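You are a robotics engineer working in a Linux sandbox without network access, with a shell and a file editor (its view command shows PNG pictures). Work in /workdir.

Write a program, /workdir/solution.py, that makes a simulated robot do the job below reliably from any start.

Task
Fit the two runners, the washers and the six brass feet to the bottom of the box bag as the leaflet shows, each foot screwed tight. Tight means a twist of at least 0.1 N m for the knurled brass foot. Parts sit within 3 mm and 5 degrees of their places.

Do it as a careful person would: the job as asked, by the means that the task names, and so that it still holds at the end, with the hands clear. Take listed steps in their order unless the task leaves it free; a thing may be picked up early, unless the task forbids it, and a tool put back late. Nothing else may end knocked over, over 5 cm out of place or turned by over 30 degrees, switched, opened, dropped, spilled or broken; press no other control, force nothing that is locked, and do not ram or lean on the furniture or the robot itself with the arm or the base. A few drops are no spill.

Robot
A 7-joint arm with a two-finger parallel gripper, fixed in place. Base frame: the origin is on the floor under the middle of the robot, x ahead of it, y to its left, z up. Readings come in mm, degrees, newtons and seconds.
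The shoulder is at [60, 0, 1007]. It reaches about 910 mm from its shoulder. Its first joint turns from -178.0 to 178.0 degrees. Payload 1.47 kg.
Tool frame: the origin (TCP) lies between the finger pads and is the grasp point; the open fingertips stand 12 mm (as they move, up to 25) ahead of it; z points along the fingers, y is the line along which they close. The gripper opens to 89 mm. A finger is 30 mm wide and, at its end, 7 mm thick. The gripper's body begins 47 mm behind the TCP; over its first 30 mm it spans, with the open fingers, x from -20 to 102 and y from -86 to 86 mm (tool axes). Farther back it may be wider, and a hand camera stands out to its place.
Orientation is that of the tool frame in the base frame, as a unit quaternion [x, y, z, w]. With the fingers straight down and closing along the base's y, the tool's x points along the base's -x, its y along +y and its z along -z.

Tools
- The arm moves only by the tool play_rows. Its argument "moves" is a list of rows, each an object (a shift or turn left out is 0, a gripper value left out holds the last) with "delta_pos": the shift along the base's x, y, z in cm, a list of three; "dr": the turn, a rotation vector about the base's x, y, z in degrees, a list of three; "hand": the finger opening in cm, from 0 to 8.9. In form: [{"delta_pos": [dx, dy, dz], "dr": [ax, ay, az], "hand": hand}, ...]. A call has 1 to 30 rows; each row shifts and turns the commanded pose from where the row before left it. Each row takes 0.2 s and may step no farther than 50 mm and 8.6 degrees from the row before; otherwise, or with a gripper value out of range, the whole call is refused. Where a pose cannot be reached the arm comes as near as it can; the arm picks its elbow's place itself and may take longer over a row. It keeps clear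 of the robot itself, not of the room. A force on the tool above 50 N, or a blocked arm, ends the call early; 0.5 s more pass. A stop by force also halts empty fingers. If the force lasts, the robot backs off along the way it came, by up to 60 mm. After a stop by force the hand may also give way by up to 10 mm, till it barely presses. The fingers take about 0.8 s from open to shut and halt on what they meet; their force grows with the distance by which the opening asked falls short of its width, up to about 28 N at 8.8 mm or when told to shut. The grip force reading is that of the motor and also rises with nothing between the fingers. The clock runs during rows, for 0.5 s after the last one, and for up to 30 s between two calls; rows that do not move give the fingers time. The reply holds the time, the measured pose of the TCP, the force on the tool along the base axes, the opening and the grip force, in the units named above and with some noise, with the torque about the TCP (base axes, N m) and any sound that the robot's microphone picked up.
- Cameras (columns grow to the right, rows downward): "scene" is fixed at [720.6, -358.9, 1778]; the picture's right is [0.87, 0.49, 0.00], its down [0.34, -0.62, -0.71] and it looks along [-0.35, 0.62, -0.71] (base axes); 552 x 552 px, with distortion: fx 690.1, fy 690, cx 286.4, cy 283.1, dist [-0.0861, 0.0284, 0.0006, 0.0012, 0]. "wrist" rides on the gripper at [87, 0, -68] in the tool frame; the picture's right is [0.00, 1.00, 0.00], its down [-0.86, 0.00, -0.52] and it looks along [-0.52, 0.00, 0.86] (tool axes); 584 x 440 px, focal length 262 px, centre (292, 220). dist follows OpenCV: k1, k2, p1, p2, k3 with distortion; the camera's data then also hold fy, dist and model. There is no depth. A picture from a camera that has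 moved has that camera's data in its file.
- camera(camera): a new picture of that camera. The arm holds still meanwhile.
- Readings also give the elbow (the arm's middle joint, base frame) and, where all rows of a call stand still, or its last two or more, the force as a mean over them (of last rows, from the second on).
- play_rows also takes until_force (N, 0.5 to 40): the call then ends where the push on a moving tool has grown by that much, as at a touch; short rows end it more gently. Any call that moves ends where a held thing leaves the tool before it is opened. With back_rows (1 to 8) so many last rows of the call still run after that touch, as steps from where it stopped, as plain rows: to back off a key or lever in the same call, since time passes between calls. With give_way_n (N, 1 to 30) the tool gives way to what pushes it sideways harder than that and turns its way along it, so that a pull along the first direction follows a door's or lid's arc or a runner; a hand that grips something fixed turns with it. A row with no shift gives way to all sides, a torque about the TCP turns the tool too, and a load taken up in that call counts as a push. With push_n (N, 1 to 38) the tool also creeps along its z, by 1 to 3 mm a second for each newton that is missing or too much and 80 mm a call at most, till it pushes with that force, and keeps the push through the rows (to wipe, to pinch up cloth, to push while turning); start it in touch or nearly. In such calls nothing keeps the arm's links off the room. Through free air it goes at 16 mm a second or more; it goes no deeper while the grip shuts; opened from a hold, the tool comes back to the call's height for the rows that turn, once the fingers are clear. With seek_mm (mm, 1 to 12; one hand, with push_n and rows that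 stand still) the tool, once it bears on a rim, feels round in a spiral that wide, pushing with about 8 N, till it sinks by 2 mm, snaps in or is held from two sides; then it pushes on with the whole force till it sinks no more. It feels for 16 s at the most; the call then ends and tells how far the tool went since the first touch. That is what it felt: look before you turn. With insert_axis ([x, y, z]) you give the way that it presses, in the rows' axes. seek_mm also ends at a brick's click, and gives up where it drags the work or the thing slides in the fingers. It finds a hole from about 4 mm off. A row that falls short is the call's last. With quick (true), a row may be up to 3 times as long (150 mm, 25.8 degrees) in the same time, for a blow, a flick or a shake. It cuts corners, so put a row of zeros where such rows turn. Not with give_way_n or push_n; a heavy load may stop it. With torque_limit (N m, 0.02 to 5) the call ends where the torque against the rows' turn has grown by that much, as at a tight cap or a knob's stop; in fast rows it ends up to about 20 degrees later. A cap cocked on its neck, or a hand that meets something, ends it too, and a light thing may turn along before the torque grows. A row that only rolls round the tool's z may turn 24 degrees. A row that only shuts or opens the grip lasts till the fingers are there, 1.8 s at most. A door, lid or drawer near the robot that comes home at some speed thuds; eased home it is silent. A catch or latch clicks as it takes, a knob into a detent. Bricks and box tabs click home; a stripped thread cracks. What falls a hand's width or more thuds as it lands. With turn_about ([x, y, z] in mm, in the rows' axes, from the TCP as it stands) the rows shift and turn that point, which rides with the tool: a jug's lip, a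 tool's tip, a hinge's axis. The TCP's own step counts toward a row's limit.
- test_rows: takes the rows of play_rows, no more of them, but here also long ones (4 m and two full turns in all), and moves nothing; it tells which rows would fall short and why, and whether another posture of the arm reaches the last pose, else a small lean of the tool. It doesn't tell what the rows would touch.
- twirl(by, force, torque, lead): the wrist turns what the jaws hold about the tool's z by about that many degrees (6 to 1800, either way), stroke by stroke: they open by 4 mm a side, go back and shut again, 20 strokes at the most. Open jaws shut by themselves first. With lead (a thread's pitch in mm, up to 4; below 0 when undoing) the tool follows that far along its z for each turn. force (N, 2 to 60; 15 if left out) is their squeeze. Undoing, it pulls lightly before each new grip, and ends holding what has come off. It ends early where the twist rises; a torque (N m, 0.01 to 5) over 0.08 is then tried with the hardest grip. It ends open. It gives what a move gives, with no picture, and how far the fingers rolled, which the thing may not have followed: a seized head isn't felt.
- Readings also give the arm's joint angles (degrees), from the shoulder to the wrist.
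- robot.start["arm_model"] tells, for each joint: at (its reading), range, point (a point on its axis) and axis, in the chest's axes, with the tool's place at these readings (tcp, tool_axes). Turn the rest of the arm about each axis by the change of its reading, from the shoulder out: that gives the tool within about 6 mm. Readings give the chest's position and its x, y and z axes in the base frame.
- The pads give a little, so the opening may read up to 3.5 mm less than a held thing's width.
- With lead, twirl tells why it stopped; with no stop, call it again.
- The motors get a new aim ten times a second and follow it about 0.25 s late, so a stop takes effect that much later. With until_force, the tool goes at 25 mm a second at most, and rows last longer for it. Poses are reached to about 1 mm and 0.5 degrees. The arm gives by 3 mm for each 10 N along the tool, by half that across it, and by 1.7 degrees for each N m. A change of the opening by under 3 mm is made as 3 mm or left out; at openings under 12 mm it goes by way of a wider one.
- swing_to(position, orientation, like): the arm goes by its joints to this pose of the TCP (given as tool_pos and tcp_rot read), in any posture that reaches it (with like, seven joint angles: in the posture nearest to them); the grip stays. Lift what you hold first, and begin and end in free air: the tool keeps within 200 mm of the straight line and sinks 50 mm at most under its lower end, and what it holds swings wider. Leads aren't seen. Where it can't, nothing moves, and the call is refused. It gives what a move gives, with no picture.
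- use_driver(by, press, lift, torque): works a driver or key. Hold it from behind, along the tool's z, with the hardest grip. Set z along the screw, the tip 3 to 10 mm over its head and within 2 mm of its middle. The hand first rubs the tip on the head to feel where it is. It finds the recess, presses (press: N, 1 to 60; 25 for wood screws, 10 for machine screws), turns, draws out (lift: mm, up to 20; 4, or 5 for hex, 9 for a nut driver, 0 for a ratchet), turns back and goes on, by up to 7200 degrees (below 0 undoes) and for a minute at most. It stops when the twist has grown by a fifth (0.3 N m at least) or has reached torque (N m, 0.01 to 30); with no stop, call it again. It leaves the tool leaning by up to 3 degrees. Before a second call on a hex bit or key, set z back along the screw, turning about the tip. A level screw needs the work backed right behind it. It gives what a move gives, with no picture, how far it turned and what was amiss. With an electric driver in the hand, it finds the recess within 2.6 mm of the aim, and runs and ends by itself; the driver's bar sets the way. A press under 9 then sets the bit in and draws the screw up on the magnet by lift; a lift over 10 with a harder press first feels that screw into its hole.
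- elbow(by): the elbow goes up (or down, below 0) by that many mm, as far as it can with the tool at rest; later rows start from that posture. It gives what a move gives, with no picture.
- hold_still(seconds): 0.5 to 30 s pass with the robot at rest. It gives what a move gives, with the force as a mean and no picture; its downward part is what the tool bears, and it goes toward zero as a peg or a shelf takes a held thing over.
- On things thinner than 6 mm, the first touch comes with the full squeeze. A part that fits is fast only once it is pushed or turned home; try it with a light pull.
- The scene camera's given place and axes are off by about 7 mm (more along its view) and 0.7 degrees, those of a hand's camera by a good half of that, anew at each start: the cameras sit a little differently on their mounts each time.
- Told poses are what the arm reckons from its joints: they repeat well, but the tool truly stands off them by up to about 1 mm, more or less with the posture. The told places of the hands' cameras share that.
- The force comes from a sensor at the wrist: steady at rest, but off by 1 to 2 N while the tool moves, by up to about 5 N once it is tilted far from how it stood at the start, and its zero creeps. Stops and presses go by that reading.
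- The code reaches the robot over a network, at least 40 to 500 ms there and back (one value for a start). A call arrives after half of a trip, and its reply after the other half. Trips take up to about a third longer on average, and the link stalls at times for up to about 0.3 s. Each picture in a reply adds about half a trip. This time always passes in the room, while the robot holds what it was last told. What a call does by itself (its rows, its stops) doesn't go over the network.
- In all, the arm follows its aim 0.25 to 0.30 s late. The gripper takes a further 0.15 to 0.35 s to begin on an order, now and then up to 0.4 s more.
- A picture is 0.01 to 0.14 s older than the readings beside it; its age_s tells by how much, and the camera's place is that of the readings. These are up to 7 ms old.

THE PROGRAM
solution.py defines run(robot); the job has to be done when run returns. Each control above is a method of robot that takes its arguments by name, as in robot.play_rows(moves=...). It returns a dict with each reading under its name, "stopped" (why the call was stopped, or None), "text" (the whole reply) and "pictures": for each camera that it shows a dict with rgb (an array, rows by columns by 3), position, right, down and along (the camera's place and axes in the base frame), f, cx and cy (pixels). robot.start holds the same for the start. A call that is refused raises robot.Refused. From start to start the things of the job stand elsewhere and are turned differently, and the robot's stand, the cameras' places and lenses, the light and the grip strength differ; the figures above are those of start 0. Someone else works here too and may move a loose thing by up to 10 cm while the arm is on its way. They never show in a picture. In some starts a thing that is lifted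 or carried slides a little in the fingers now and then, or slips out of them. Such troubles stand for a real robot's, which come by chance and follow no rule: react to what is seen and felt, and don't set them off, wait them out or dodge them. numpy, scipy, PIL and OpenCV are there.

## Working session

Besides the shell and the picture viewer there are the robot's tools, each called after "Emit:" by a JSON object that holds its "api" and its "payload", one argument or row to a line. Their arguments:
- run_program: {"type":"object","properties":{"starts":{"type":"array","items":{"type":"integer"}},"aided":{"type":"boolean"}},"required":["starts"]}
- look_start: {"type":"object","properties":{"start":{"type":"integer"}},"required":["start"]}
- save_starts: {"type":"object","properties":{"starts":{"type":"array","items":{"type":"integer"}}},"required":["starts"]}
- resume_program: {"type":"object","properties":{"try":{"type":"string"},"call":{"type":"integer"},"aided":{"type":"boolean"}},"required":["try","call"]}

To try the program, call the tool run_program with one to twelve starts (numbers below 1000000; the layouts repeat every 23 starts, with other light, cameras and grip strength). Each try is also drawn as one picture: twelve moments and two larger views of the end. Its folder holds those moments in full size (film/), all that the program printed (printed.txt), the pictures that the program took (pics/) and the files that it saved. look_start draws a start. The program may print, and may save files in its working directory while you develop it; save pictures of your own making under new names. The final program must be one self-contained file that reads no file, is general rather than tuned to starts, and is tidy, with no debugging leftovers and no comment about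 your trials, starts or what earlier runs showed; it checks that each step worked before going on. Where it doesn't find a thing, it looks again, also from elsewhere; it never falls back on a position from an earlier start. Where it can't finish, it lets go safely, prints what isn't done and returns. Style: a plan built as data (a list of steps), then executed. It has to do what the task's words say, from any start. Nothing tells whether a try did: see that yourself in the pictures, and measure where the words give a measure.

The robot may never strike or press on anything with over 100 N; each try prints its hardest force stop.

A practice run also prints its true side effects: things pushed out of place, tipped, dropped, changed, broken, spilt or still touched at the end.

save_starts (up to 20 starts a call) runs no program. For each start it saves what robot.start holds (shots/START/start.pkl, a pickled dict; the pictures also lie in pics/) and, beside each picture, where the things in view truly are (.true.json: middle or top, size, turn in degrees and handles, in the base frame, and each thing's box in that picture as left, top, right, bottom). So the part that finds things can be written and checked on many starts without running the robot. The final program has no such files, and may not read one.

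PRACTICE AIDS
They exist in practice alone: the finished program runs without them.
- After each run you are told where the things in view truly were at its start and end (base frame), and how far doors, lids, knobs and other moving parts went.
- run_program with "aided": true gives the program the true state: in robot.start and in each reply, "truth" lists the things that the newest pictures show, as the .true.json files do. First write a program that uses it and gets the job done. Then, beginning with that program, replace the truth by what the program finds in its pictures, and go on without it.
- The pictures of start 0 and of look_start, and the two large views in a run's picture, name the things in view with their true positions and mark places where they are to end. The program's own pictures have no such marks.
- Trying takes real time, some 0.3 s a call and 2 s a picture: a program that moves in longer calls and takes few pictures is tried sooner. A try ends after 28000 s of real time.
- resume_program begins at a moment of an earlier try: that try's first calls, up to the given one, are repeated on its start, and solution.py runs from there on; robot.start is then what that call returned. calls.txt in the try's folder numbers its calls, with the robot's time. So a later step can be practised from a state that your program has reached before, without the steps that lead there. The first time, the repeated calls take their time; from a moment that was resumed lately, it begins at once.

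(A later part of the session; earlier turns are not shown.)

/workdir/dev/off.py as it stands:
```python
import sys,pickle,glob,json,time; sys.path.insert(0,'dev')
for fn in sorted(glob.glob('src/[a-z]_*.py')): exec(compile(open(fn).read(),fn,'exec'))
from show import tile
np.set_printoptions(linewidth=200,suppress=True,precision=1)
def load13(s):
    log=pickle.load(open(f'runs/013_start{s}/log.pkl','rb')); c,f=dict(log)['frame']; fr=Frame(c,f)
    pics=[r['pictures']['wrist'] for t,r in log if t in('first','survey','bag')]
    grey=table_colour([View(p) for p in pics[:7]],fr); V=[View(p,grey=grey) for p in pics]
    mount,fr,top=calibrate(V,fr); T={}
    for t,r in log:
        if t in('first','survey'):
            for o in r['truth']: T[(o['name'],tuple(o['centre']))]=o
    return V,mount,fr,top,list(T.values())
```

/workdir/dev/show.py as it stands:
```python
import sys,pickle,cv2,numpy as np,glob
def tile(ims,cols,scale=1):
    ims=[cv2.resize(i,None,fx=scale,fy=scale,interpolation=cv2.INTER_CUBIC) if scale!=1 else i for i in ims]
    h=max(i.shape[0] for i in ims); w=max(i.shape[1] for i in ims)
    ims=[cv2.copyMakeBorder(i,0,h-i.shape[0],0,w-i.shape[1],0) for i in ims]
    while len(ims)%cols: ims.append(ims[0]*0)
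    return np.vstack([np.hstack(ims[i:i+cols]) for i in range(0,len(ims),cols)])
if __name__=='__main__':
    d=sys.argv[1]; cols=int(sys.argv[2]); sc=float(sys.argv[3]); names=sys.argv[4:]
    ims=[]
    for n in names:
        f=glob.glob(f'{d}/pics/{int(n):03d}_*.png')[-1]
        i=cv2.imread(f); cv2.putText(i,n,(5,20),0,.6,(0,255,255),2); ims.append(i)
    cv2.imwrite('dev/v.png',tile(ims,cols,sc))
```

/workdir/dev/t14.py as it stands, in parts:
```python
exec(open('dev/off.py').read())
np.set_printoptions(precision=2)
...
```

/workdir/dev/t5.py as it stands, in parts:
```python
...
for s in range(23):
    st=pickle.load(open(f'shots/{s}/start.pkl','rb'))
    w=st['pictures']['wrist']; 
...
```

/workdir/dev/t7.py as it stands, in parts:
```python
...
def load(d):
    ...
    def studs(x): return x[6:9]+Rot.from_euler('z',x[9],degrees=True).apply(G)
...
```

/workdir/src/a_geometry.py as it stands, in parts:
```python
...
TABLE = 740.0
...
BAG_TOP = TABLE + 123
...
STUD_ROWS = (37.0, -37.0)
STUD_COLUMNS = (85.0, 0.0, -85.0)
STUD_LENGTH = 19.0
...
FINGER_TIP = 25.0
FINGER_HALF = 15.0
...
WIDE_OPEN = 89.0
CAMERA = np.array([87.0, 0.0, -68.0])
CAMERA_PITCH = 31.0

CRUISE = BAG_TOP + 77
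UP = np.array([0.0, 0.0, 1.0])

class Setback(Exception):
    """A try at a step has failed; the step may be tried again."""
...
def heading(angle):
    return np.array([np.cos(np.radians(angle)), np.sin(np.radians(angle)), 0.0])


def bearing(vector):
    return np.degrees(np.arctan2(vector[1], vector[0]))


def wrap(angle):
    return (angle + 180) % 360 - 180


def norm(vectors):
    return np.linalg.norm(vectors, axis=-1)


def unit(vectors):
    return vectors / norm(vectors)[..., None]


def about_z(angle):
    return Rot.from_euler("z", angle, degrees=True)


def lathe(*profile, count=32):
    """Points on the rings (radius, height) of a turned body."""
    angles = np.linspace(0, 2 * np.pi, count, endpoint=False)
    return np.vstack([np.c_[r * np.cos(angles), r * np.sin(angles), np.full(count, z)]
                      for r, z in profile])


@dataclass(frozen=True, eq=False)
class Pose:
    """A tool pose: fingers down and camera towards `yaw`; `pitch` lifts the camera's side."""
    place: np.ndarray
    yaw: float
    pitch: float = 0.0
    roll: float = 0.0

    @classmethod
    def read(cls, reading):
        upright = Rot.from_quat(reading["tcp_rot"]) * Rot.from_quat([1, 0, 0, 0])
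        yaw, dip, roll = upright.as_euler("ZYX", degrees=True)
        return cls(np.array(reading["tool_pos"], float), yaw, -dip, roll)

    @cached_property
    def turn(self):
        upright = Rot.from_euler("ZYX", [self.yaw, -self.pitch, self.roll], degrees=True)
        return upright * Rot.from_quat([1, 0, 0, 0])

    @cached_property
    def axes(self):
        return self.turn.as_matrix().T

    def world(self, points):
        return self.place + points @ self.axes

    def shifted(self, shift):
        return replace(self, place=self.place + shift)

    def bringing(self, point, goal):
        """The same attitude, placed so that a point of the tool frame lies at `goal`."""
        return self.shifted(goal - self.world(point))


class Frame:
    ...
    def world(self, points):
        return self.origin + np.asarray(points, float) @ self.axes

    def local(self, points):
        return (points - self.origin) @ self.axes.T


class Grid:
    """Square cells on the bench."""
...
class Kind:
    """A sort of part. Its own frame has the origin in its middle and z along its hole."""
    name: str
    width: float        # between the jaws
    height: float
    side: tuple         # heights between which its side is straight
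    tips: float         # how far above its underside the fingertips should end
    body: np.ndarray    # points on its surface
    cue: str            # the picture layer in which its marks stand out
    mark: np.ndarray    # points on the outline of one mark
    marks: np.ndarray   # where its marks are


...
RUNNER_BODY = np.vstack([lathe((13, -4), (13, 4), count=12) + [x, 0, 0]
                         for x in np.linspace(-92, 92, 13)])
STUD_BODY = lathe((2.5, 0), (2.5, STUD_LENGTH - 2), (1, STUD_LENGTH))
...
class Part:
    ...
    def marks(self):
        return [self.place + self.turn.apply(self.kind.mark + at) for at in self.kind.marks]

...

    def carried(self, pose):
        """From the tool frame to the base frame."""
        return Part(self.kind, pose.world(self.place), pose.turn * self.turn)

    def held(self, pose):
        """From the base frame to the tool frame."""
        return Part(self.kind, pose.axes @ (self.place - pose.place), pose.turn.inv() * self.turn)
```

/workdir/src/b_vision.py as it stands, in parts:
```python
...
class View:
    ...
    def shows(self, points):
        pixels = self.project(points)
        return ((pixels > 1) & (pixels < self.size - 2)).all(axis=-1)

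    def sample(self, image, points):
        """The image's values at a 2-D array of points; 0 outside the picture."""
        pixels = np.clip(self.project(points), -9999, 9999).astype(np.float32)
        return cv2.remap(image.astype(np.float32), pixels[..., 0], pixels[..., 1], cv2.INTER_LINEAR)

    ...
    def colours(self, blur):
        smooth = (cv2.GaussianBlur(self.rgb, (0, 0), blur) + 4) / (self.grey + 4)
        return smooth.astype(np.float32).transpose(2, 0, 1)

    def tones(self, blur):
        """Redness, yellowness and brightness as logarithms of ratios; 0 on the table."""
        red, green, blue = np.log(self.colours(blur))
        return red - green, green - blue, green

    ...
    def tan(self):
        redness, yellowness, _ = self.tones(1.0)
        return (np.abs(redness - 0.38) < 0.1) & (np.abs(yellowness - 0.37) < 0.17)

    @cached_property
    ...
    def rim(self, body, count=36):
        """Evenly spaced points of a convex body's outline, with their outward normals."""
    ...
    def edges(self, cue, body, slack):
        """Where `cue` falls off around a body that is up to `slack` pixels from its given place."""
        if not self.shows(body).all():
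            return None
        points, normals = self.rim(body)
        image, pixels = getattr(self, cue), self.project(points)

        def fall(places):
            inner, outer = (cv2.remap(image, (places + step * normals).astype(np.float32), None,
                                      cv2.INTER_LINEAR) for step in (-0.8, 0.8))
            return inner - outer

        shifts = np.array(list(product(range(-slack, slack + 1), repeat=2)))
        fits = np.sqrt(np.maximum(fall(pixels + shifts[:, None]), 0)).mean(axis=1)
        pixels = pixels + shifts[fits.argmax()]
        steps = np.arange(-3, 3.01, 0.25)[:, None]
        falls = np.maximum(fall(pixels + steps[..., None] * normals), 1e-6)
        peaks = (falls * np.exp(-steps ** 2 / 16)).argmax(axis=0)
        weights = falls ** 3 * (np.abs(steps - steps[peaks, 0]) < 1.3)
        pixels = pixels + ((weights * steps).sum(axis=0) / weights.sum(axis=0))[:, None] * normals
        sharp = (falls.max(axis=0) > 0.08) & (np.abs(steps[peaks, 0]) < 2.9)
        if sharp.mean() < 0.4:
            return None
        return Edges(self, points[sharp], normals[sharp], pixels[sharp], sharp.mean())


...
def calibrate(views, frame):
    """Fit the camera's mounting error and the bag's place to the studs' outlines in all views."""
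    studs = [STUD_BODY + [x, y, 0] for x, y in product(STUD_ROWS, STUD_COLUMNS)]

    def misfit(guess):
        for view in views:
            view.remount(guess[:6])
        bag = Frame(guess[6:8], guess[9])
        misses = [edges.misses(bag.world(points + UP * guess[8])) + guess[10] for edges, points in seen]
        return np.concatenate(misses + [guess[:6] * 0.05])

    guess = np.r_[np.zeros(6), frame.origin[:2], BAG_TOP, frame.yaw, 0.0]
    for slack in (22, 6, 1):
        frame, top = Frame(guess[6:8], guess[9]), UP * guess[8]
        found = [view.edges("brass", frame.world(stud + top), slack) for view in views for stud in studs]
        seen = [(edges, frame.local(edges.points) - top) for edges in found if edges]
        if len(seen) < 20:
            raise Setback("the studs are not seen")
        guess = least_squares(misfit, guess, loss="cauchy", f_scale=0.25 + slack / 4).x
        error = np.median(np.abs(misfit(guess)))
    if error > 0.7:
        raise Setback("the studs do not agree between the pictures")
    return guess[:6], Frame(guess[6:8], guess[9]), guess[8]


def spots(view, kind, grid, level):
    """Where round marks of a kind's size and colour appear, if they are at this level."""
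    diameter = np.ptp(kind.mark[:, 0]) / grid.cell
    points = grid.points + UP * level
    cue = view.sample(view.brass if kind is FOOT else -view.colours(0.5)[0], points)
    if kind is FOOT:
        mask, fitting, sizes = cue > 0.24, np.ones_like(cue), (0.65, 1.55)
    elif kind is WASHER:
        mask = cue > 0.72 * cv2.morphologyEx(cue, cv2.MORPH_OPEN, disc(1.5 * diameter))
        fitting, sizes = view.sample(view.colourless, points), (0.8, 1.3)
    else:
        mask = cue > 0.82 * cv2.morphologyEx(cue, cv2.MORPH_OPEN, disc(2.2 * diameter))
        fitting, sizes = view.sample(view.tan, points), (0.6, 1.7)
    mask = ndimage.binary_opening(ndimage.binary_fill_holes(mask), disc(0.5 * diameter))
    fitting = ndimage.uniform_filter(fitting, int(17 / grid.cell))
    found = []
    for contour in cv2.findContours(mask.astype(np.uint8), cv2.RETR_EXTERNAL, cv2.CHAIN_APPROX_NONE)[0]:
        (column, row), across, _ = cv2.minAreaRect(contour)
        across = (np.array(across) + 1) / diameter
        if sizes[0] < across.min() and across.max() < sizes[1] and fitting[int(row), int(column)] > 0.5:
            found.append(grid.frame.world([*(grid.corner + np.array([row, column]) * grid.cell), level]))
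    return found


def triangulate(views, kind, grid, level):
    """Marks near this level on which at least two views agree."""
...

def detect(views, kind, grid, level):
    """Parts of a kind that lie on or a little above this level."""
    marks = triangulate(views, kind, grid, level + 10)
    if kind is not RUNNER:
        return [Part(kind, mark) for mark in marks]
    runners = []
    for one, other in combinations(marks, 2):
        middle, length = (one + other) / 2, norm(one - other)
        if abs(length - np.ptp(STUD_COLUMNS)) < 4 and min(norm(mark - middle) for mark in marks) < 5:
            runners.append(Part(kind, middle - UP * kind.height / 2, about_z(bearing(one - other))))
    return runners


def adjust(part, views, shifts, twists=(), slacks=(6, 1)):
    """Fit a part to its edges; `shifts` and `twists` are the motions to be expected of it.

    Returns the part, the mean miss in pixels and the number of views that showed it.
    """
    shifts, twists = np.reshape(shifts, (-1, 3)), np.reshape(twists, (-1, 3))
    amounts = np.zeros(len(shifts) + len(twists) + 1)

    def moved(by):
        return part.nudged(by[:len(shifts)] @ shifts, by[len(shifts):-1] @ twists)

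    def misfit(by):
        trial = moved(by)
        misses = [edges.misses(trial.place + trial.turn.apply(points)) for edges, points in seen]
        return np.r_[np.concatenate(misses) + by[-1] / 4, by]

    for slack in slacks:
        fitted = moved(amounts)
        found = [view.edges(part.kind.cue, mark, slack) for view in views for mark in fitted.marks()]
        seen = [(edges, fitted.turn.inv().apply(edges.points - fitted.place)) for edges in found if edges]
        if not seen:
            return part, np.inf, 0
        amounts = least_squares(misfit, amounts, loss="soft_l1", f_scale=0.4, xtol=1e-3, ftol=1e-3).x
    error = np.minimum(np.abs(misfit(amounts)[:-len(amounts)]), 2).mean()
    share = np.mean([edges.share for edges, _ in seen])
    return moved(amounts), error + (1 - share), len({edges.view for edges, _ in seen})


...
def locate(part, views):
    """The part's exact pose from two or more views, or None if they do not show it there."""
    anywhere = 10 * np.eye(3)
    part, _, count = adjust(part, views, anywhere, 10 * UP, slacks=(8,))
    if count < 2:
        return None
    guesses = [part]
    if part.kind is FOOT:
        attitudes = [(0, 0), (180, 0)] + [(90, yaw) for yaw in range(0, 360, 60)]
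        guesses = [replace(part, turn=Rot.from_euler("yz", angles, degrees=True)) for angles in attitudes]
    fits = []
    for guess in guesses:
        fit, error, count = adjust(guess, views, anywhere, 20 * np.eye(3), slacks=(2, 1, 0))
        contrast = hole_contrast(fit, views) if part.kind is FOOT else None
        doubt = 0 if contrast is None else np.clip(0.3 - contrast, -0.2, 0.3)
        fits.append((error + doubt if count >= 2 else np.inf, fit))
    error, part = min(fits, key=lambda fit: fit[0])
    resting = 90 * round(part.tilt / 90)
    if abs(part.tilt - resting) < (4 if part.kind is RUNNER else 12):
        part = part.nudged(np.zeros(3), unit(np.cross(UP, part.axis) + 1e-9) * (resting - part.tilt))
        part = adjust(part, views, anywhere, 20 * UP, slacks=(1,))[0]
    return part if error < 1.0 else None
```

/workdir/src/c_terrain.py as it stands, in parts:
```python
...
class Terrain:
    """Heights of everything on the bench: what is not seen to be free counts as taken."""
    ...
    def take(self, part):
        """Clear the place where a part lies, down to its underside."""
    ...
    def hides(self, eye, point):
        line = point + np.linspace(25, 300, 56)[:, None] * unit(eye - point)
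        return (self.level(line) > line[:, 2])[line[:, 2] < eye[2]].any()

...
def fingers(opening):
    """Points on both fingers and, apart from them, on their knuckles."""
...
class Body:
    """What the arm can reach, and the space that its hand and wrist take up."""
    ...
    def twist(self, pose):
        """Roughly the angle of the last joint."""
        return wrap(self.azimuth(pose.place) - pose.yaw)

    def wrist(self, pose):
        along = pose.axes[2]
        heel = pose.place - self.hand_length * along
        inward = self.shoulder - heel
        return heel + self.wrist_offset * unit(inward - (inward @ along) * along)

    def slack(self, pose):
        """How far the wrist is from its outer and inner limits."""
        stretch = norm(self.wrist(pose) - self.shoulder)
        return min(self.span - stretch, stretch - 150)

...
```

```bash
cd /workdir; python3 - <<'E'
s=open('src/a_geometry.py').read()
s=s.replace('''    cue: str            # the picture layer in which its marks stand out
    mark: np.ndarray    # points on the outline of one mark
    marks: np.ndarray   # where its marks are
''','''    marks: tuple        # (picture layer, points) of each convex shape that shows in pictures
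''')
a=s.index("HOLES = "); b=s.index("@dataclass(frozen=True, eq=False)\nclass Part")
s=s[:a]+'''RUNNER_BODY = np.vstack([lathe((13, -4), (13, 4), count=16) + [x, 0, 0] for x in (-92, 0, 92)])
RUNNER_HOLES = tuple(("dark", lathe((3, 4)) + [x, 0, 0]) for x in STUD_COLUMNS)
WASHER_BODY = lathe((12, -2), (12, 2))
FOOT_BODY = lathe((9, -6.75), (9, 3.5), (8.2, 5.4), (4, 6.75))

RUNNER = Kind("runner", 26, 8, (-4, 4), -1.0, RUNNER_BODY, (("tan", RUNNER_BODY), *RUNNER_HOLES))
WASHER = Kind("washer", 24, 4, (-2, 2), -3.0, WASHER_BODY, (("dark", WASHER_BODY),))
FOOT = Kind("foot", 18, 13.5, (-6.75, 3.5), 2.5, FOOT_BODY, (("brass", FOOT_BODY),))
STACK = (RUNNER, WASHER, FOOT)


def stud(length):
    """The free end of a stud, with the origin at its tip."""
    body = lathe((2.5, -length), (2.5, -2), (1, 0))
    return Kind("stud", 5, length, (-length, -2), 0, body, (("brass", body),))


'''+s[b:]
s=s.replace("return [self.place + self.turn.apply(self.kind.mark + at) for at in self.kind.marks]","return [(cue, self.place + self.turn.apply(points)) for cue, points in self.kind.marks]")
s=s.replace('''
    def held(self, pose):
        """From the base frame to the tool frame."""
        return Part(self.kind, pose.axes @ (self.place - pose.place), pose.turn.inv() * self.turn)
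''','')
s=s.replace('''
    def carried(self, pose):
        """From the tool frame to the base frame."""
        return Part(self.kind, pose.world(self.place), pose.turn * self.turn)
''','''

@dataclass(frozen=True, eq=False)
class Hold:
    """A part between the jaws: its middle in the tool frame, and the pitch that sets it upright."""
    kind: Kind
    middle: np.ndarray
    lean: float

    @classmethod
    def of(cls, part, pose):
        x, _, z = pose.axes @ part.axis
        return cls(part.kind, pose.axes @ (part.place - pose.place) * [1, 0, 1],
                   np.degrees(np.arctan2(x, -z)))

    def part(self, pose):
        level = Pose(np.zeros(3), 0, self.lean)
        return Part(self.kind, pose.world(self.middle), pose.turn * level.turn.inv())
''')
open('src/a_geometry.py','w').write(s)

s=open('src/b_vision.py').read()
s=s.replace('''        redness, yellowness, _ = self.tones(1.0)
        return (np.abs(redness - 0.38) < 0.1) & (np.abs(yellowness - 0.37) < 0.17)
''','''        red, green, blue = np.log(self.colours(0.8) + 0.03)
        return np.clip(np.minimum(2 * (red - green - 0.17), green - blue), 0, 0.3)
''')
s=s.replace('''        if not self.shows(body).all():
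            return None
        points, normals = self.rim(body)
''','''        if self.shows(body).mean() < 0.6:
            return None
        points, normals = self.rim(body)
        points, normals = points[self.shows(points)], normals[self.shows(points)]
''')
s=s.replace("diameter = np.ptp(kind.mark[:, 0]) / grid.cell","diameter = np.ptp(kind.marks[-1][1][:, 0]) / grid.cell")
s=s.replace("view.sample(view.tan, points), (0.6, 1.7)","view.sample(view.tan > 0.2, points), (0.6, 1.7)")
s=s.replace("found = [view.edges(part.kind.cue, mark, slack) for view in views for mark in fitted.marks()]","found = [view.edges(cue, points, slack) for view in views for cue, points in fitted.marks()]")
s=s.replace("studs = [STUD_BODY + [x, y, 0] for x, y in product(STUD_ROWS, STUD_COLUMNS)]","bodies = [stud(STUD_LENGTH).body + [x, y, STUD_LENGTH] for x, y in product(STUD_ROWS, STUD_COLUMNS)]")
s=s.replace("frame.world(stud + top), slack) for view in views for stud in studs]","frame.world(body + top), slack) for view in views for body in bodies]")
a=s.index("def detect("); b=s.index("def adjust(")
s=s[:a]+'''def detect(views, kind, grid, level):
    """Parts of a kind that lie on or a little above this level, the clearest first."""
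    marks = triangulate(views, kind, grid, level + 10)
    if kind is RUNNER:
        parts = [Part(kind, (one + other - UP * kind.height) / 2, about_z(bearing(one - other)))
                 for one, other in combinations(marks, 2)
                 if abs(norm(one - other) - np.ptp(STUD_COLUMNS)) < 4
                 and norm(marks - (one + other) / 2).min() < 5]
    else:
        parts = [Part(kind, mark) for mark in marks]
    found = []
    for part in parts:
        fits = [adjust(part, [view], 5 * view.axes.T[:2], slacks=(2,))[1] for view in views]
        if np.sort(fits)[1] < 1.1:
            found.append((np.sort(fits)[1], part))
    return [part for _, part in sorted(found, key=lambda entry: entry[0])]


'''+s[b:]
s=s.replace('''    anywhere = 10 * np.eye(3)
    part, _, count = adjust(part, views, anywhere, 10 * UP, slacks=(8,))
    if count < 2:
''','''    anywhere = 10 * np.eye(3)
    rough = part
    part, _, count = adjust(part, views, anywhere, 10 * UP, slacks=(6,))
    if count < 2 or norm(part.place - rough.place) > 10:
''')
open('src/b_vision.py','w').write(s)
E
cat > src/d_planning.py <<'E'
# ---------------------------------------------------------------------------------------------
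# Planning

@dataclass(frozen=True, eq=False)
class Visit:
    """A pose low down, and the direction in which the hand leaves it."""
    pose: Pose
    way: np.ndarray

    def backed(self, distance):
        return self.pose.shifted(self.way * distance)

    @property
    def gate(self):
        return self.backed(max(CRUISE - self.pose.place[2], 40) / self.way[2])


def penalty(room):
    return 2 * max(8 - room, 0) + 6 * max(2 - room, 0)


def lowest_tip(pose, opening):
    return pose.world(fingers(opening)[0])[:, 2].min()


def release_pitch(hold):
    """The pitch at which to set a part down, and the tilt that it is left to fall through.

    A foot that is upside down is first laid on its side.
    """
    for goal, allowed in ((hold.lean, 35), (hold.lean - np.copysign(90, hold.lean), 16)):
        pitch = np.clip(goal, *PITCH_RANGE)
        if abs(goal - pitch) <= allowed:
            return pitch, abs(goal - pitch), goal == hold.lean
    return pitch, abs(goal - pitch), False


class Planner:
    """Chooses poses and paths that the arm can reach and that keep clear of the terrain."""

    def __init__(self, body, terrain):
        self.body, self.terrain, self.frame = body, terrain, terrain.grid.frame

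    def reaches(self, pose, spare=2.0):
        return self.body.slack(pose) >= spare and abs(self.body.twist(pose)) <= MAX_TWIST

    def room(self, poses, opening, hold=None):
        least = np.inf
        for pose in poses:
            points = self.body.points(pose, opening)
            if hold:
                points = np.vstack([points, hold.part(pose).body + 2 * UP])
            least = min(least, self.terrain.room(points))
        return least

    def route(self, start, goal, opening, hold):
        """The most direct of a few ways to the goal that has room enough."""
        def raised(pose):
            return pose.shifted(UP * max(CRUISE - pose.place[2], 0))

        def over_bag(pose):
            return Pose(self.frame.world([-30, 0, CRUISE + 20]), pose.yaw)

        def merit(corners):
            poses = [pose for leg in zip([start] + corners, corners) for pose in self.body.between(*leg, 20)]
            if any(self.body.slack(pose) < 0 for pose in poses[1:]):
                return -np.inf
            return min(self.room(poses, opening, hold), enough)

        enough = min(25, self.room([start, goal], opening, hold) - 2)
        up, down = raised(start), raised(goal)
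        routes = [[], [up, down], [up, replace(up, place=down.place), down],
                  [up, replace(down, place=up.place), down], [up, over_bag(up), over_bag(down), down]]
        best = max(([*corners, goal] for corners in routes), key=merit)
        if merit(best) < min(enough, 3):
            raise Setback("there is no free way")
        return best

    def visit(self, pose, opening, hold=None):
        """The best way in to a pose, with the room that it leaves."""
        inward = unit((self.body.shoulder - pose.place) * [1, 1, 0])
        best = (-np.inf, None)
        for way in (-pose.axes[2], unit(UP - pose.axes[2]), UP, unit(UP + 0.2 * inward)):
            visit = Visit(pose, way)
            poses = [pose] + self.body.between(pose, visit.gate, 12)
            if all(self.reaches(pose) for pose in poses):
                room = min(self.room(poses, opening, hold), 12)
                best = max(best, (room, visit), key=lambda entry: entry[0])
                if room == 12:
                    break
        return best

    def lookouts(self, part):
        """Two poses from which the camera sees a part closely, from different sides."""
        options = sorted(product((175, 215, 260, 320), range(0, 360, 45), (0, 45, -45, 90, -90),
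                                 (CAMERA_PITCH, 10, 50)),
                         key=lambda option: option[0] + abs(option[2]) + abs(option[3] - CAMERA_PITCH))
        chosen = []
        for height, side, yaw, pitch in options:
            sight = UP + 0.47 * heading(self.frame.yaw + 90 + side)
            eye = part.place + height * sight
            pose = Pose(eye, self.frame.yaw + yaw, pitch).bringing(CAMERA, eye)
            seen = (part.body - eye) @ replace(pose, pitch=pitch - CAMERA_PITCH).axes.T
            ahead, aside = (seen[:, :2] / seen[:, 2:]).T
            if (ahead.min() < -0.2 or ahead.max() > 0.7 or np.abs(aside).max() > 0.95
                    or any(norm(sight - other) < 0.6 for other, _ in chosen)
                    or not self.reaches(pose, 30)
                    or any(self.terrain.hides(eye, point) for point in part.body[::len(part.body) // 9])
                    or self.room([pose, Visit(pose, UP).gate], WIDE_OPEN) < 20):
                continue
            chosen.append((sight, pose))
            if len(chosen) == 2:
                return [pose for _, pose in chosen]
        raise Setback(f"the {part.kind.name} cannot be looked at closely")

    def finger_pose(self, part, yaw, pitch, offset):
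        """The pose that puts the pads on a part `offset` from their middle, as low as is wanted."""
        kind = part.kind
        pose = Pose(part.place, yaw, pitch).bringing(np.array([offset, 0, 0]), part.place)
        floors = self.terrain.level(part.place + np.outer((-1, 1), pose.axes[1]) * (kind.width / 2 + 8))
        wanted = kind.tips if part.tilt < 12 and not pitch else min(kind.tips, 1.0)
        low = max(part.bottom + wanted, np.clip(part.bottom, floors.min(), floors.max()) + 1.0)
        return pose.shifted(pose.axes[2] * (low - lowest_tip(pose, kind.width)) / pose.axes[2, 2])

    def grip_cost(self, part, pose):
        """How poor a grip is: little of the part on the pads, or awkward to set down."""
        hold = Hold.of(part, pose)
        across = np.cross(part.axis, pose.axes[1])
        line = part.place + np.linspace(*part.kind.side, 12)[:, None] * part.axis
        strip = (np.stack([line - 2 * across, line + 2 * across]) - pose.place) @ pose.axes.T
        share = ((np.abs(strip[..., 0]) < FINGER_HALF - 1) & (strip[..., 2] < FINGER_TIP)).all(0).mean()
        pitch, fall, upright = release_pitch(hold)
        release = replace(pose, pitch=pitch)
        drop = hold.part(release).bottom - lowest_tip(release, part.kind.width)
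        if share < 0.4 or fall > (35 if upright else 16) or drop > 7:
            return np.inf
        return 8 * (1 - share) + 0.4 * fall + max(drop - 1, 0) + (0 if upright else 15)

    def grasp(self, part, shunned):
        """The best visit that takes the part, avoiding attitudes that have failed on it."""
        kind = part.kind
        if kind is RUNNER:
            yaws = bearing(part.turn.apply([1, 0, 0])) + np.array([0, 180])
        elif 12 < part.tilt < 168:
            yaws = bearing(part.axis) + np.array([0, 180])
        else:
            yaws = self.frame.yaw + np.arange(0, 360, 10)
        azimuth = self.body.azimuth(part.place)

        def plainness(option):
            yaw, pitch, offset = option
            regrip = 6 if kind is FOOT and (pitch or offset) else 0
            tried = sum(abs(wrap(yaw - pose.yaw)) < 25 and abs(pitch - pose.pitch) < 6 for pose in shunned)
            return 0.15 * abs(pitch) + 0.2 * abs(offset) + 0.01 * abs(wrap(yaw - azimuth)) + regrip + 30 * tried

        pitches = (0, 3, 6, 9, 12, 15, 20, 25, 30, 35, 40, 45, 50, -4, -8, -12, -16, -20)
        best = (120.0, None)
        for option in sorted(product(yaws, pitches, (0, -4, -8, -11, 4, 8, 11)), key=plainness):
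            cost = plainness(option)
            if cost >= best[0]:
                break
            pose = self.finger_pose(part, *option)
            if not self.reaches(pose):
                continue
            cost += self.grip_cost(part, pose) + 0.3 * max(12 - self.body.slack(pose), 0)
            if cost < best[0] and cost + penalty(self.room([pose], kind.width + GAP)) < best[0]:
                room, visit = self.visit(pose, kind.width + GAP)
                best = min(best, (cost + penalty(room), visit), key=lambda entry: entry[0])
        if not best[1]:
            raise Setback(f"the {kind.name} cannot be reached where it lies")
        return best[1]

    def resting_place(self, hold, top, taken):
        """A visit that sets the held part down on the bag, in the lane between the studs."""
        pitch = release_pitch(hold)[0]
        best = (np.inf, None)
        for column, yaw in product((-42.5, 42.5, 0), range(0, 360, 30)):
            spot = self.frame.world([0, column, top])
            pose = Pose(spot, self.frame.yaw + yaw, pitch).bringing(hold.middle, spot)
            low = min(hold.part(pose).bottom, lowest_tip(pose, hold.kind.width) - 0.5)
            room, visit = self.visit(pose.shifted(UP * (top - low)), hold.kind.width + GAP, hold)
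            crowded = any(norm((place - spot)[:2]) < 40 for place in taken)
            cramped = max(320 - norm(self.body.wrist(pose) - self.body.shoulder), 0)
            cost = penalty(room) + 100 * crowded + 0.1 * cramped + 0.01 * abs(self.body.twist(pose))
            best = min(best, (cost, visit), key=lambda entry: entry[0])
        if not best[1]:
            raise Setback(f"there is nowhere to set the {hold.kind.name} down")
        return best[1]


E
cat > src/e_arm.py <<'E'
# ---------------------------------------------------------------------------------------------
# The arm

class Arm:
    """Moves the tool and keeps track of the pose that it was last told to take."""

    def __init__(self, robot):
        self.robot, self.reading = robot, robot.start
        self.body = Body(robot.start)
        self.aim = self.pose

    @property
    def pose(self):
        return Pose.read(self.reading)

    @property
    def width(self):
        return self.reading["grip_width"]

    def call(self, name, **arguments):
        try:
            reply = getattr(self.robot, name)(**arguments)
        except self.robot.Refused as refusal:
            raise Setback(f"{name} was refused: {refusal}") from None
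        if "tool_pos" in reply:
            self.reading = reply
        return reply

    def act(self, name, **arguments):
        """A call that leaves the tool where it sees fit. Returns why it stopped, if it did."""
        stopped = self.call(name, **arguments)["stopped"]
        self.aim = self.pose
        return stopped

    def follow(self, corners, step=35, opening=None, **options):
        """Go through poses in straight lines. Returns why the arm stopped, if it did."""
        poses = [self.aim]
        for corner in corners:
            poses += self.body.between(poses[-1], corner, step)
        rows = [{"delta_pos": ((b.place - a.place) / 10).tolist(),
                 "dr": (b.turn * a.turn.inv()).as_rotvec(degrees=True).tolist()}
                for a, b in zip(poses, poses[1:])] + [{}, {}, {}]
        if opening is not None:
            rows[0]["hand"] = opening / 10
        self.aim = poses[-1]
        for first in range(0, len(rows), 30):
            stopped = self.call("play_rows", moves=rows[first:first + 30], **options)["stopped"]
            if stopped:
                self.aim = self.pose
                return stopped
        miss = norm(self.pose.place - self.aim.place)
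        if miss > 0.8 or np.degrees((self.pose.turn * self.aim.turn.inv()).magnitude()) > 0.5:
            self.aim = self.pose
        return "it fell short" if miss > 4 else None

    def move(self, *corners, **options):
        stopped = self.follow(corners, **options)
        if stopped:
            raise Setback(f"the arm was stopped: {stopped}")

    def feel(self, goal, force, speed=4.0):
        """Creep towards a pose until something is touched. Returns how far short it ended."""
        way = goal.place - self.aim.place
        self.follow([goal], step=speed / 5, until_force=force)
        return (goal.place - self.pose.place) @ unit(way)

    def grip(self, opening):
        self.call("play_rows", moves=[{"hand": opening / 10}, {}, {}])

    def swing(self, goal):
        """Go to a pose by the joints, into the plain elbow-up posture."""
        plain = [self.body.azimuth(goal.place), 10, 0, 90, 0, 60, self.body.twist(goal)]
        stopped = self.act("swing_to", position=goal.place.tolist(),
                           orientation=goal.turn.as_quat().tolist(), like=list(map(float, plain)))
        if stopped:
            raise Setback(f"the arm was stopped: {stopped}")
        self.act("hold_still", seconds=0.5)

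    def picture(self, camera="wrist"):
        return self.call("camera", camera=camera)["pictures"][camera]


E
python3 - <<'E'
s=open('/workdir/src/c_terrain.py').read()
s=s.replace('''    def wrist(self, pose):''','''    def between(self, start, goal, step):
        """Poses on the straight way to a goal; the yaw goes round where the last joint allows."""
        swing = (wrap(self.azimuth(goal.place) - self.azimuth(start.place))
                 - self.twist(goal) + self.twist(start))
        turns = np.array([swing, goal.pitch - start.pitch, goal.roll - start.roll])
        count = int(max(norm(goal.place - start.place) / step, norm(turns) / 7.5)) + 1
        return [Pose(start.place + share * (goal.place - start.place),
                     *(share * turns + [start.yaw, start.pitch, start.roll]))
                for share in np.arange(1, count + 1) / count]

    def wrist(self, pose):''')
open('/workdir/src/c_terrain.py','w').write(s)
s=open('/workdir/src/a_geometry.py').read()
s=s.replace('''CRUISE = BAG_TOP + 77
''','''GAP = 12.0                  # how much wider than a part the jaws open
PITCH_RANGE = (-20.0, 55.0)
MAX_TWIST = 155.0
CRUISE = BAG_TOP + 77       # a height at which the hand clears the bag
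''')
open('/workdir/src/a_geometry.py','w').write(s)
E
cat > dev/t16.py <<'E'
exec(open('dev/off.py').read())
for s in map(int,sys.argv[1:]):
    V,mount,fr,top,T=load13(s); ter=Terrain(V[:7],fr,top); body=Body(pickle.load(open(f'shots/{s}/start.pkl','rb'))); pl=Planner(body,ter)
    g=Grid(fr,(-300,280),(-440,380),1.5)
    for kind in STACK:
        P=detect(V[:7],kind,g,TABLE); out=[]
        for p in P:
            p=adjust(p,V[:7],5*np.eye(3))[0]; 
            o=min(T,key=lambda o:norm(o['centre']-p.place))
            if o['tilt']>170: p=replace(p,turn=Rot.from_euler('y',180,degrees=True))
            t0=time.time(); 
            try: lk=[int(x.place[2]) for x in pl.lookouts(p)]
            except Setback as e: lk=str(e)
            ter.take(p)
            try:
                v=pl.grasp(p,[]); h=Hold.of(p,v.pose); r=pl.visit(v.pose,kind.width+GAP)[0]
                if v.pose.pitch or abs(h.middle[0])>1 or r<6 or isinstance(lk,str) or time.time()-t0>3: out.append(f'{fr.local(p.place)[:2].round()} yaw{wrap(v.pose.yaw-fr.yaw):.0f} p{v.pose.pitch} x{h.middle[0]:.0f} room{r:.0f} sl{body.slack(v.pose):.0f} {lk} {time.time()-t0:.1f}s')
            except Setback as e: out.append(f'{fr.local(p.place)} FAIL')
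        print(s,kind.name,len(P),*out,sep='\n    ' if out else ' ')
E
python3 dev/t16.py 1 3 7 9 10 11 12 13 15 18 19 20 2>&1 | grep -v "runner 2$" | grep -v "washer 6$" | paste -sd' ' | sed 's/  */ /g' | fold -w 2000
```

```text
1 runner 2 [-221. -2.] yaw-89 p40 x-11 room-1 sl217 the runner cannot be looked at closely 0.6s [-165. -1.] yaw91 p0 x0 room-1 sl148 the runner cannot be looked at closely 0.4s 1 washer 6 [-45. 195.] yaw60 p0 x0 room7 sl142 the washer cannot be looked at closely 0.7s 1 foot 6 [107. -88.] yaw30 p-4 x-11 room5 sl89 [839, 858] 3.0s [-66. 310.] yaw80 p50 x-11 room-1 sl208 the foot cannot be looked at closely 2.9s 3 runner 2 [-186. 23.] yaw101 p12 x4 room1 sl202 the runner cannot be looked at closely 0.4s [-131. 34.] yaw-79 p45 x-11 room-1 sl133 the runner cannot be looked at closely 0.6s 3 washer 6 [-16. 180.] yaw90 p0 x0 room9 sl50 the washer cannot be looked at closely 0.5s [ 19. -180.] yaw-90 p-4 x0 room9 sl143 the washer cannot be looked at closely 0.9s 3 foot 6 [ 68. 235.] yaw40 p15 x0 room12 sl17 the foot cannot be looked at closely 0.6s [126. -73.] yaw-40 p0 x0 room7 sl22 the foot cannot be looked at closely 0.3s [ 81. 156.] yaw20 p9 x-11 room-5 sl11 the foot cannot be looked at closely 1.5s [-221. 215.] yaw50 p0 x0 room12 sl174 the foot cannot be looked at closely 0.2s 7 runner 2 [-201. 33.] yaw97 p0 x0 room-1 sl244 the runner cannot be looked at closely 0.3s [-146. 39.] yaw97 p0 x0 room-1 sl205 the runner cannot be looked at closely 0.3s 7 washer 7 [-45. 195.] yaw70 p0 x0 room9 sl34 the washer cannot be looked at closely 0.4s [ 15. 195.] yaw60 p6 x0 room8 sl10 the washer cannot be looked at closely 0.5s [-166. -52.] yaw10 p25 x-11 room7 sl144 [825, 825] 2.5s 7 foot 6 [106. 209.] yaw40 p30 x-11 room9 sl12 the foot cannot be looked at closely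 0.9s [ 95. -154.] yaw-80 p0 x0 room5 sl33 the foot cannot be looked at closely 0.6s [ -98. -302.] yaw-60 p0 x0 room9 sl223 the foot cannot be looked at closely 0.3s [ 78. 293.] yaw40 p35 x-11 room-3 sl4 the foot cannot be looked at closely 0.8s 9 runner 2 [-175. -23.] yaw90 p0 x0 room-1 sl42 the runner cannot be looked at closely 0.3s [-119.2 -23. 758.7] FAIL 9 washer 6 [-128. 221.] yaw90 p3 x0 room9 sl240 the washer cannot 
be looked at closely 0.6s [-68. 223.] yaw90 p3 x0 room9 sl220 the washer cannot be looked at closely 0.6s [ -10. -192.] yaw-90 p0 x0 room9 sl159 the washer cannot be looked at closely 0.6s 9 foot 6 [ 102. -203.] yaw0 p12 x-0 room9 sl218 [818, 879] 1.5s [122. 288.] yaw-110 p-8 x-11 room10 sl73 the foot cannot be looked at closely 2.5s 10 runner 2 [-189. -16.] yaw103 p0 x0 room-1 sl241 the runner cannot be looked at closely 0.4s [-135. -4.] yaw-77 p6 x11 room-1 sl194 the runner cannot be looked at closely 0.6s 10 washer 7 [-45. 195.] yaw60 p0 x0 room8 sl24 the washer cannot be looked at closely 0.4s [ 15. 195.] yaw30 p9 x-4 room7 sl12 the washer cannot be looked at closely 0.7s [-146. -96.] yaw0 p35 x-11 room9 sl136 [825, 825] 2.5s 10 foot 6 [ 8. -311.] yaw-100 p0 x0 room5 sl99 [818, 879] 0.6s [-13. 309.] yaw60 p50 x-11 room-3 sl78 the foot cannot be looked at closely 1.1s [-157. 272.] yaw-40 p0 x0 room1 sl57 the foot cannot be looked at closely 2.5s 11 runner 2 [-200. 6.] yaw96 p0 x0 room5 sl207 [851, 915] 0.4s [-145. 12.] yaw-84 p3 x0 room-1 sl234 the runner cannot be looked at closely 0.4s 11 washer 7 [ 15. 195.] yaw60 p0 x0 room8 sl12 the washer cannot be looked at closely 0.3s 11 foot 6 [ 93. 229.] yaw30 p20 x-4 room12 sl12 the foot cannot be looked at closely 0.7s [ 47. -213.] yaw0 p0 x0 room12 sl83 the foot cannot be looked at closely 0.2s [ 99.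 -236.] yaw-10 p0 x0 room12 sl29 the foot cannot be looked at closely 0.2s [ 25. -163.] yaw-110 p-4 x-11 room7 sl117 the foot cannot be looked at closely 2.7s [-64. 142.] yaw100 p-8 x-11 room-3 sl89 the foot cannot be looked at closely 2.8s 12 runner 2 [-200. 19.] yaw84 p-20 x-0 room3 sl244 [851, 870] 0.5s [-145. 13.] yaw84 p0 x0 room-1 sl244 the runner cannot be looked at closely 0.3s 12 washer 6 [-114. 215.] yaw-50 p0 x0 room8 sl137 the washer cannot be looked at closely 0.6s [-55. 202.] yaw90 p0 x0 room9 sl95 the washer cannot be looked at closely 0.5s 12 foot 6 [ 173. -292.] yaw-20 p20 x-8 room9 sl18 the foot cannot 
be looked at closely 0.8s [-89. 281.] yaw-60 p0 x-11 room9 sl78 the foot cannot be looked at closely 1.7s [104. 242.] yaw30 p20 x-11 room12 sl13 the foot cannot be looked at closely 0.7s [123. 302.] yaw40 p35 x-11 room-3 sl16 the foot cannot be looked at closely 0.8s 13 runner 2 [-203. -6.] yaw99 p0 x0 room-1 sl149 the runner cannot be looked at closely 0.3s [-148. 3.] yaw99 p0 x0 room-1 sl205 the runner cannot be looked at closely 0.3s 13 foot 6 [-165. 233.] yaw20 p0 x0 room11 sl196 the foot cannot be looked at closely 0.2s [-70. 154.] yaw90 p-8 x0 room-1 sl145 [819, 819] 2.4s [ -59. -295.] yaw-90 p-8 x-4 room5 sl176 [823, 908] 2.9s 15 runner 2 [-179. -6.] yaw-95 p40 x-8 room1 sl162 the runner cannot be looked at closely 0.4s [-123.5 -10.8 759.2] FAIL 15 washer 5 [ 4. 221.] yaw30 p3 x0 room7 sl11 [829, 935] 0.4s [-57. 220.] yaw80 p3 x-0 room9 sl58 [829, 850] 0.6s [-116. 218.] yaw-50 p0 x0 room8 sl97 the washer cannot be looked at closely 0.7s 15 foot 6 [141. -62.] yaw40 p15 x-11 room9 sl12 the foot cannot be looked at closely 0.8s [137. 20.] yaw40 p15 x-11 room5 sl3 the foot cannot be looked at closely 1.2s [138. 199.] yaw30 p30 x-8 room11 sl5 the foot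 cannot be looked at closely 0.7s [-221. 249.] yaw30 p0 x0 room12 sl154 the foot cannot be looked at closely 0.2s 18 runner 2 [-199. -33.] yaw92 p0 x8 room-5 sl159 the runner cannot be looked at closely 0.4s [-143. -32.] yaw92 p-8 x-4 room1 sl228 the runner cannot be looked at closely 0.4s 18 washer 6 [ -38. -178.] yaw-130 p0 x0 room8 sl201 the washer cannot be looked at closely 0.9s [ 22. -179.] yaw-30 p-8 x-4 room7 sl104 the washer cannot be looked at closely 1.6s 18 foot 6 [ 84. 239.] yaw30 p12 x-0 room10 sl16 the foot cannot be looked at closely 0.5s [127. 134.] yaw-10 p9 x-0 room9 sl7 the foot cannot be looked at closely 0.7s [-211. -173.] yaw0 p0 x0 room12 sl125 the foot cannot be looked at closely 0.1s [-214. 237.] yaw40 p0 x0 room12 sl191 the foot cannot be looked at closely 0.2s 19 runner 2 [-200. -38.] yaw82
 p-20 x0 room1 sl200 the runner cannot be looked at closely 0.4s [-145. -45.] yaw82 p0 x0 room-1 sl180 the runner cannot be looked at closely 0.3s 19 washer 6 [-122. 187.] yaw90 p0 x0 room9 sl163 the washer cannot be looked at closely 0.4s 19 foot 6 [ 127. -309.] yaw-10 p0 x0 room11 sl79 the foot cannot be looked at closely 0.2s [ 90. 185.] yaw30 p3 x0 room12 sl15 [838, 902] 0.2s [ 27. 274.] yaw-110 p-4 x-0 room12 sl12 [818, 839] 0.6s [114. 40.] yaw-40 p-4 x-11 room7 sl34 the foot cannot be looked at closely 2.1s 20 runner 2 [-202. -26.] yaw87 p12 x-8 room1 sl95 the runner cannot be looked at closely 0.4s [-146. -30.] yaw87 p0 x0 room-1 sl165 the runner cannot be looked at closely 0.3s 20 washer 6 [ 12. 216.] yaw50 p3 x0 room9 sl90 [850, 850] 0.4s [ 19. -197.] yaw-30 p0 x0 room9 sl193 the washer cannot be looked at closely 0.4s 20 foot 6 [ 69. 272.] yaw-100 p-4 x-4 room9 sl13 [847, 971] 0.8s [-100. -167.] yaw-80 p0 x0 room9 sl185 the foot cannot be looked at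 closely 0.3s [ 67. -314.] yaw-70 p6 x0 room9 sl144 [879, 858] 0.8s [ -89. -265.] yaw-150 p-20 x0 room12 sl148 the foot cannot be looked at closely 1.5s
```

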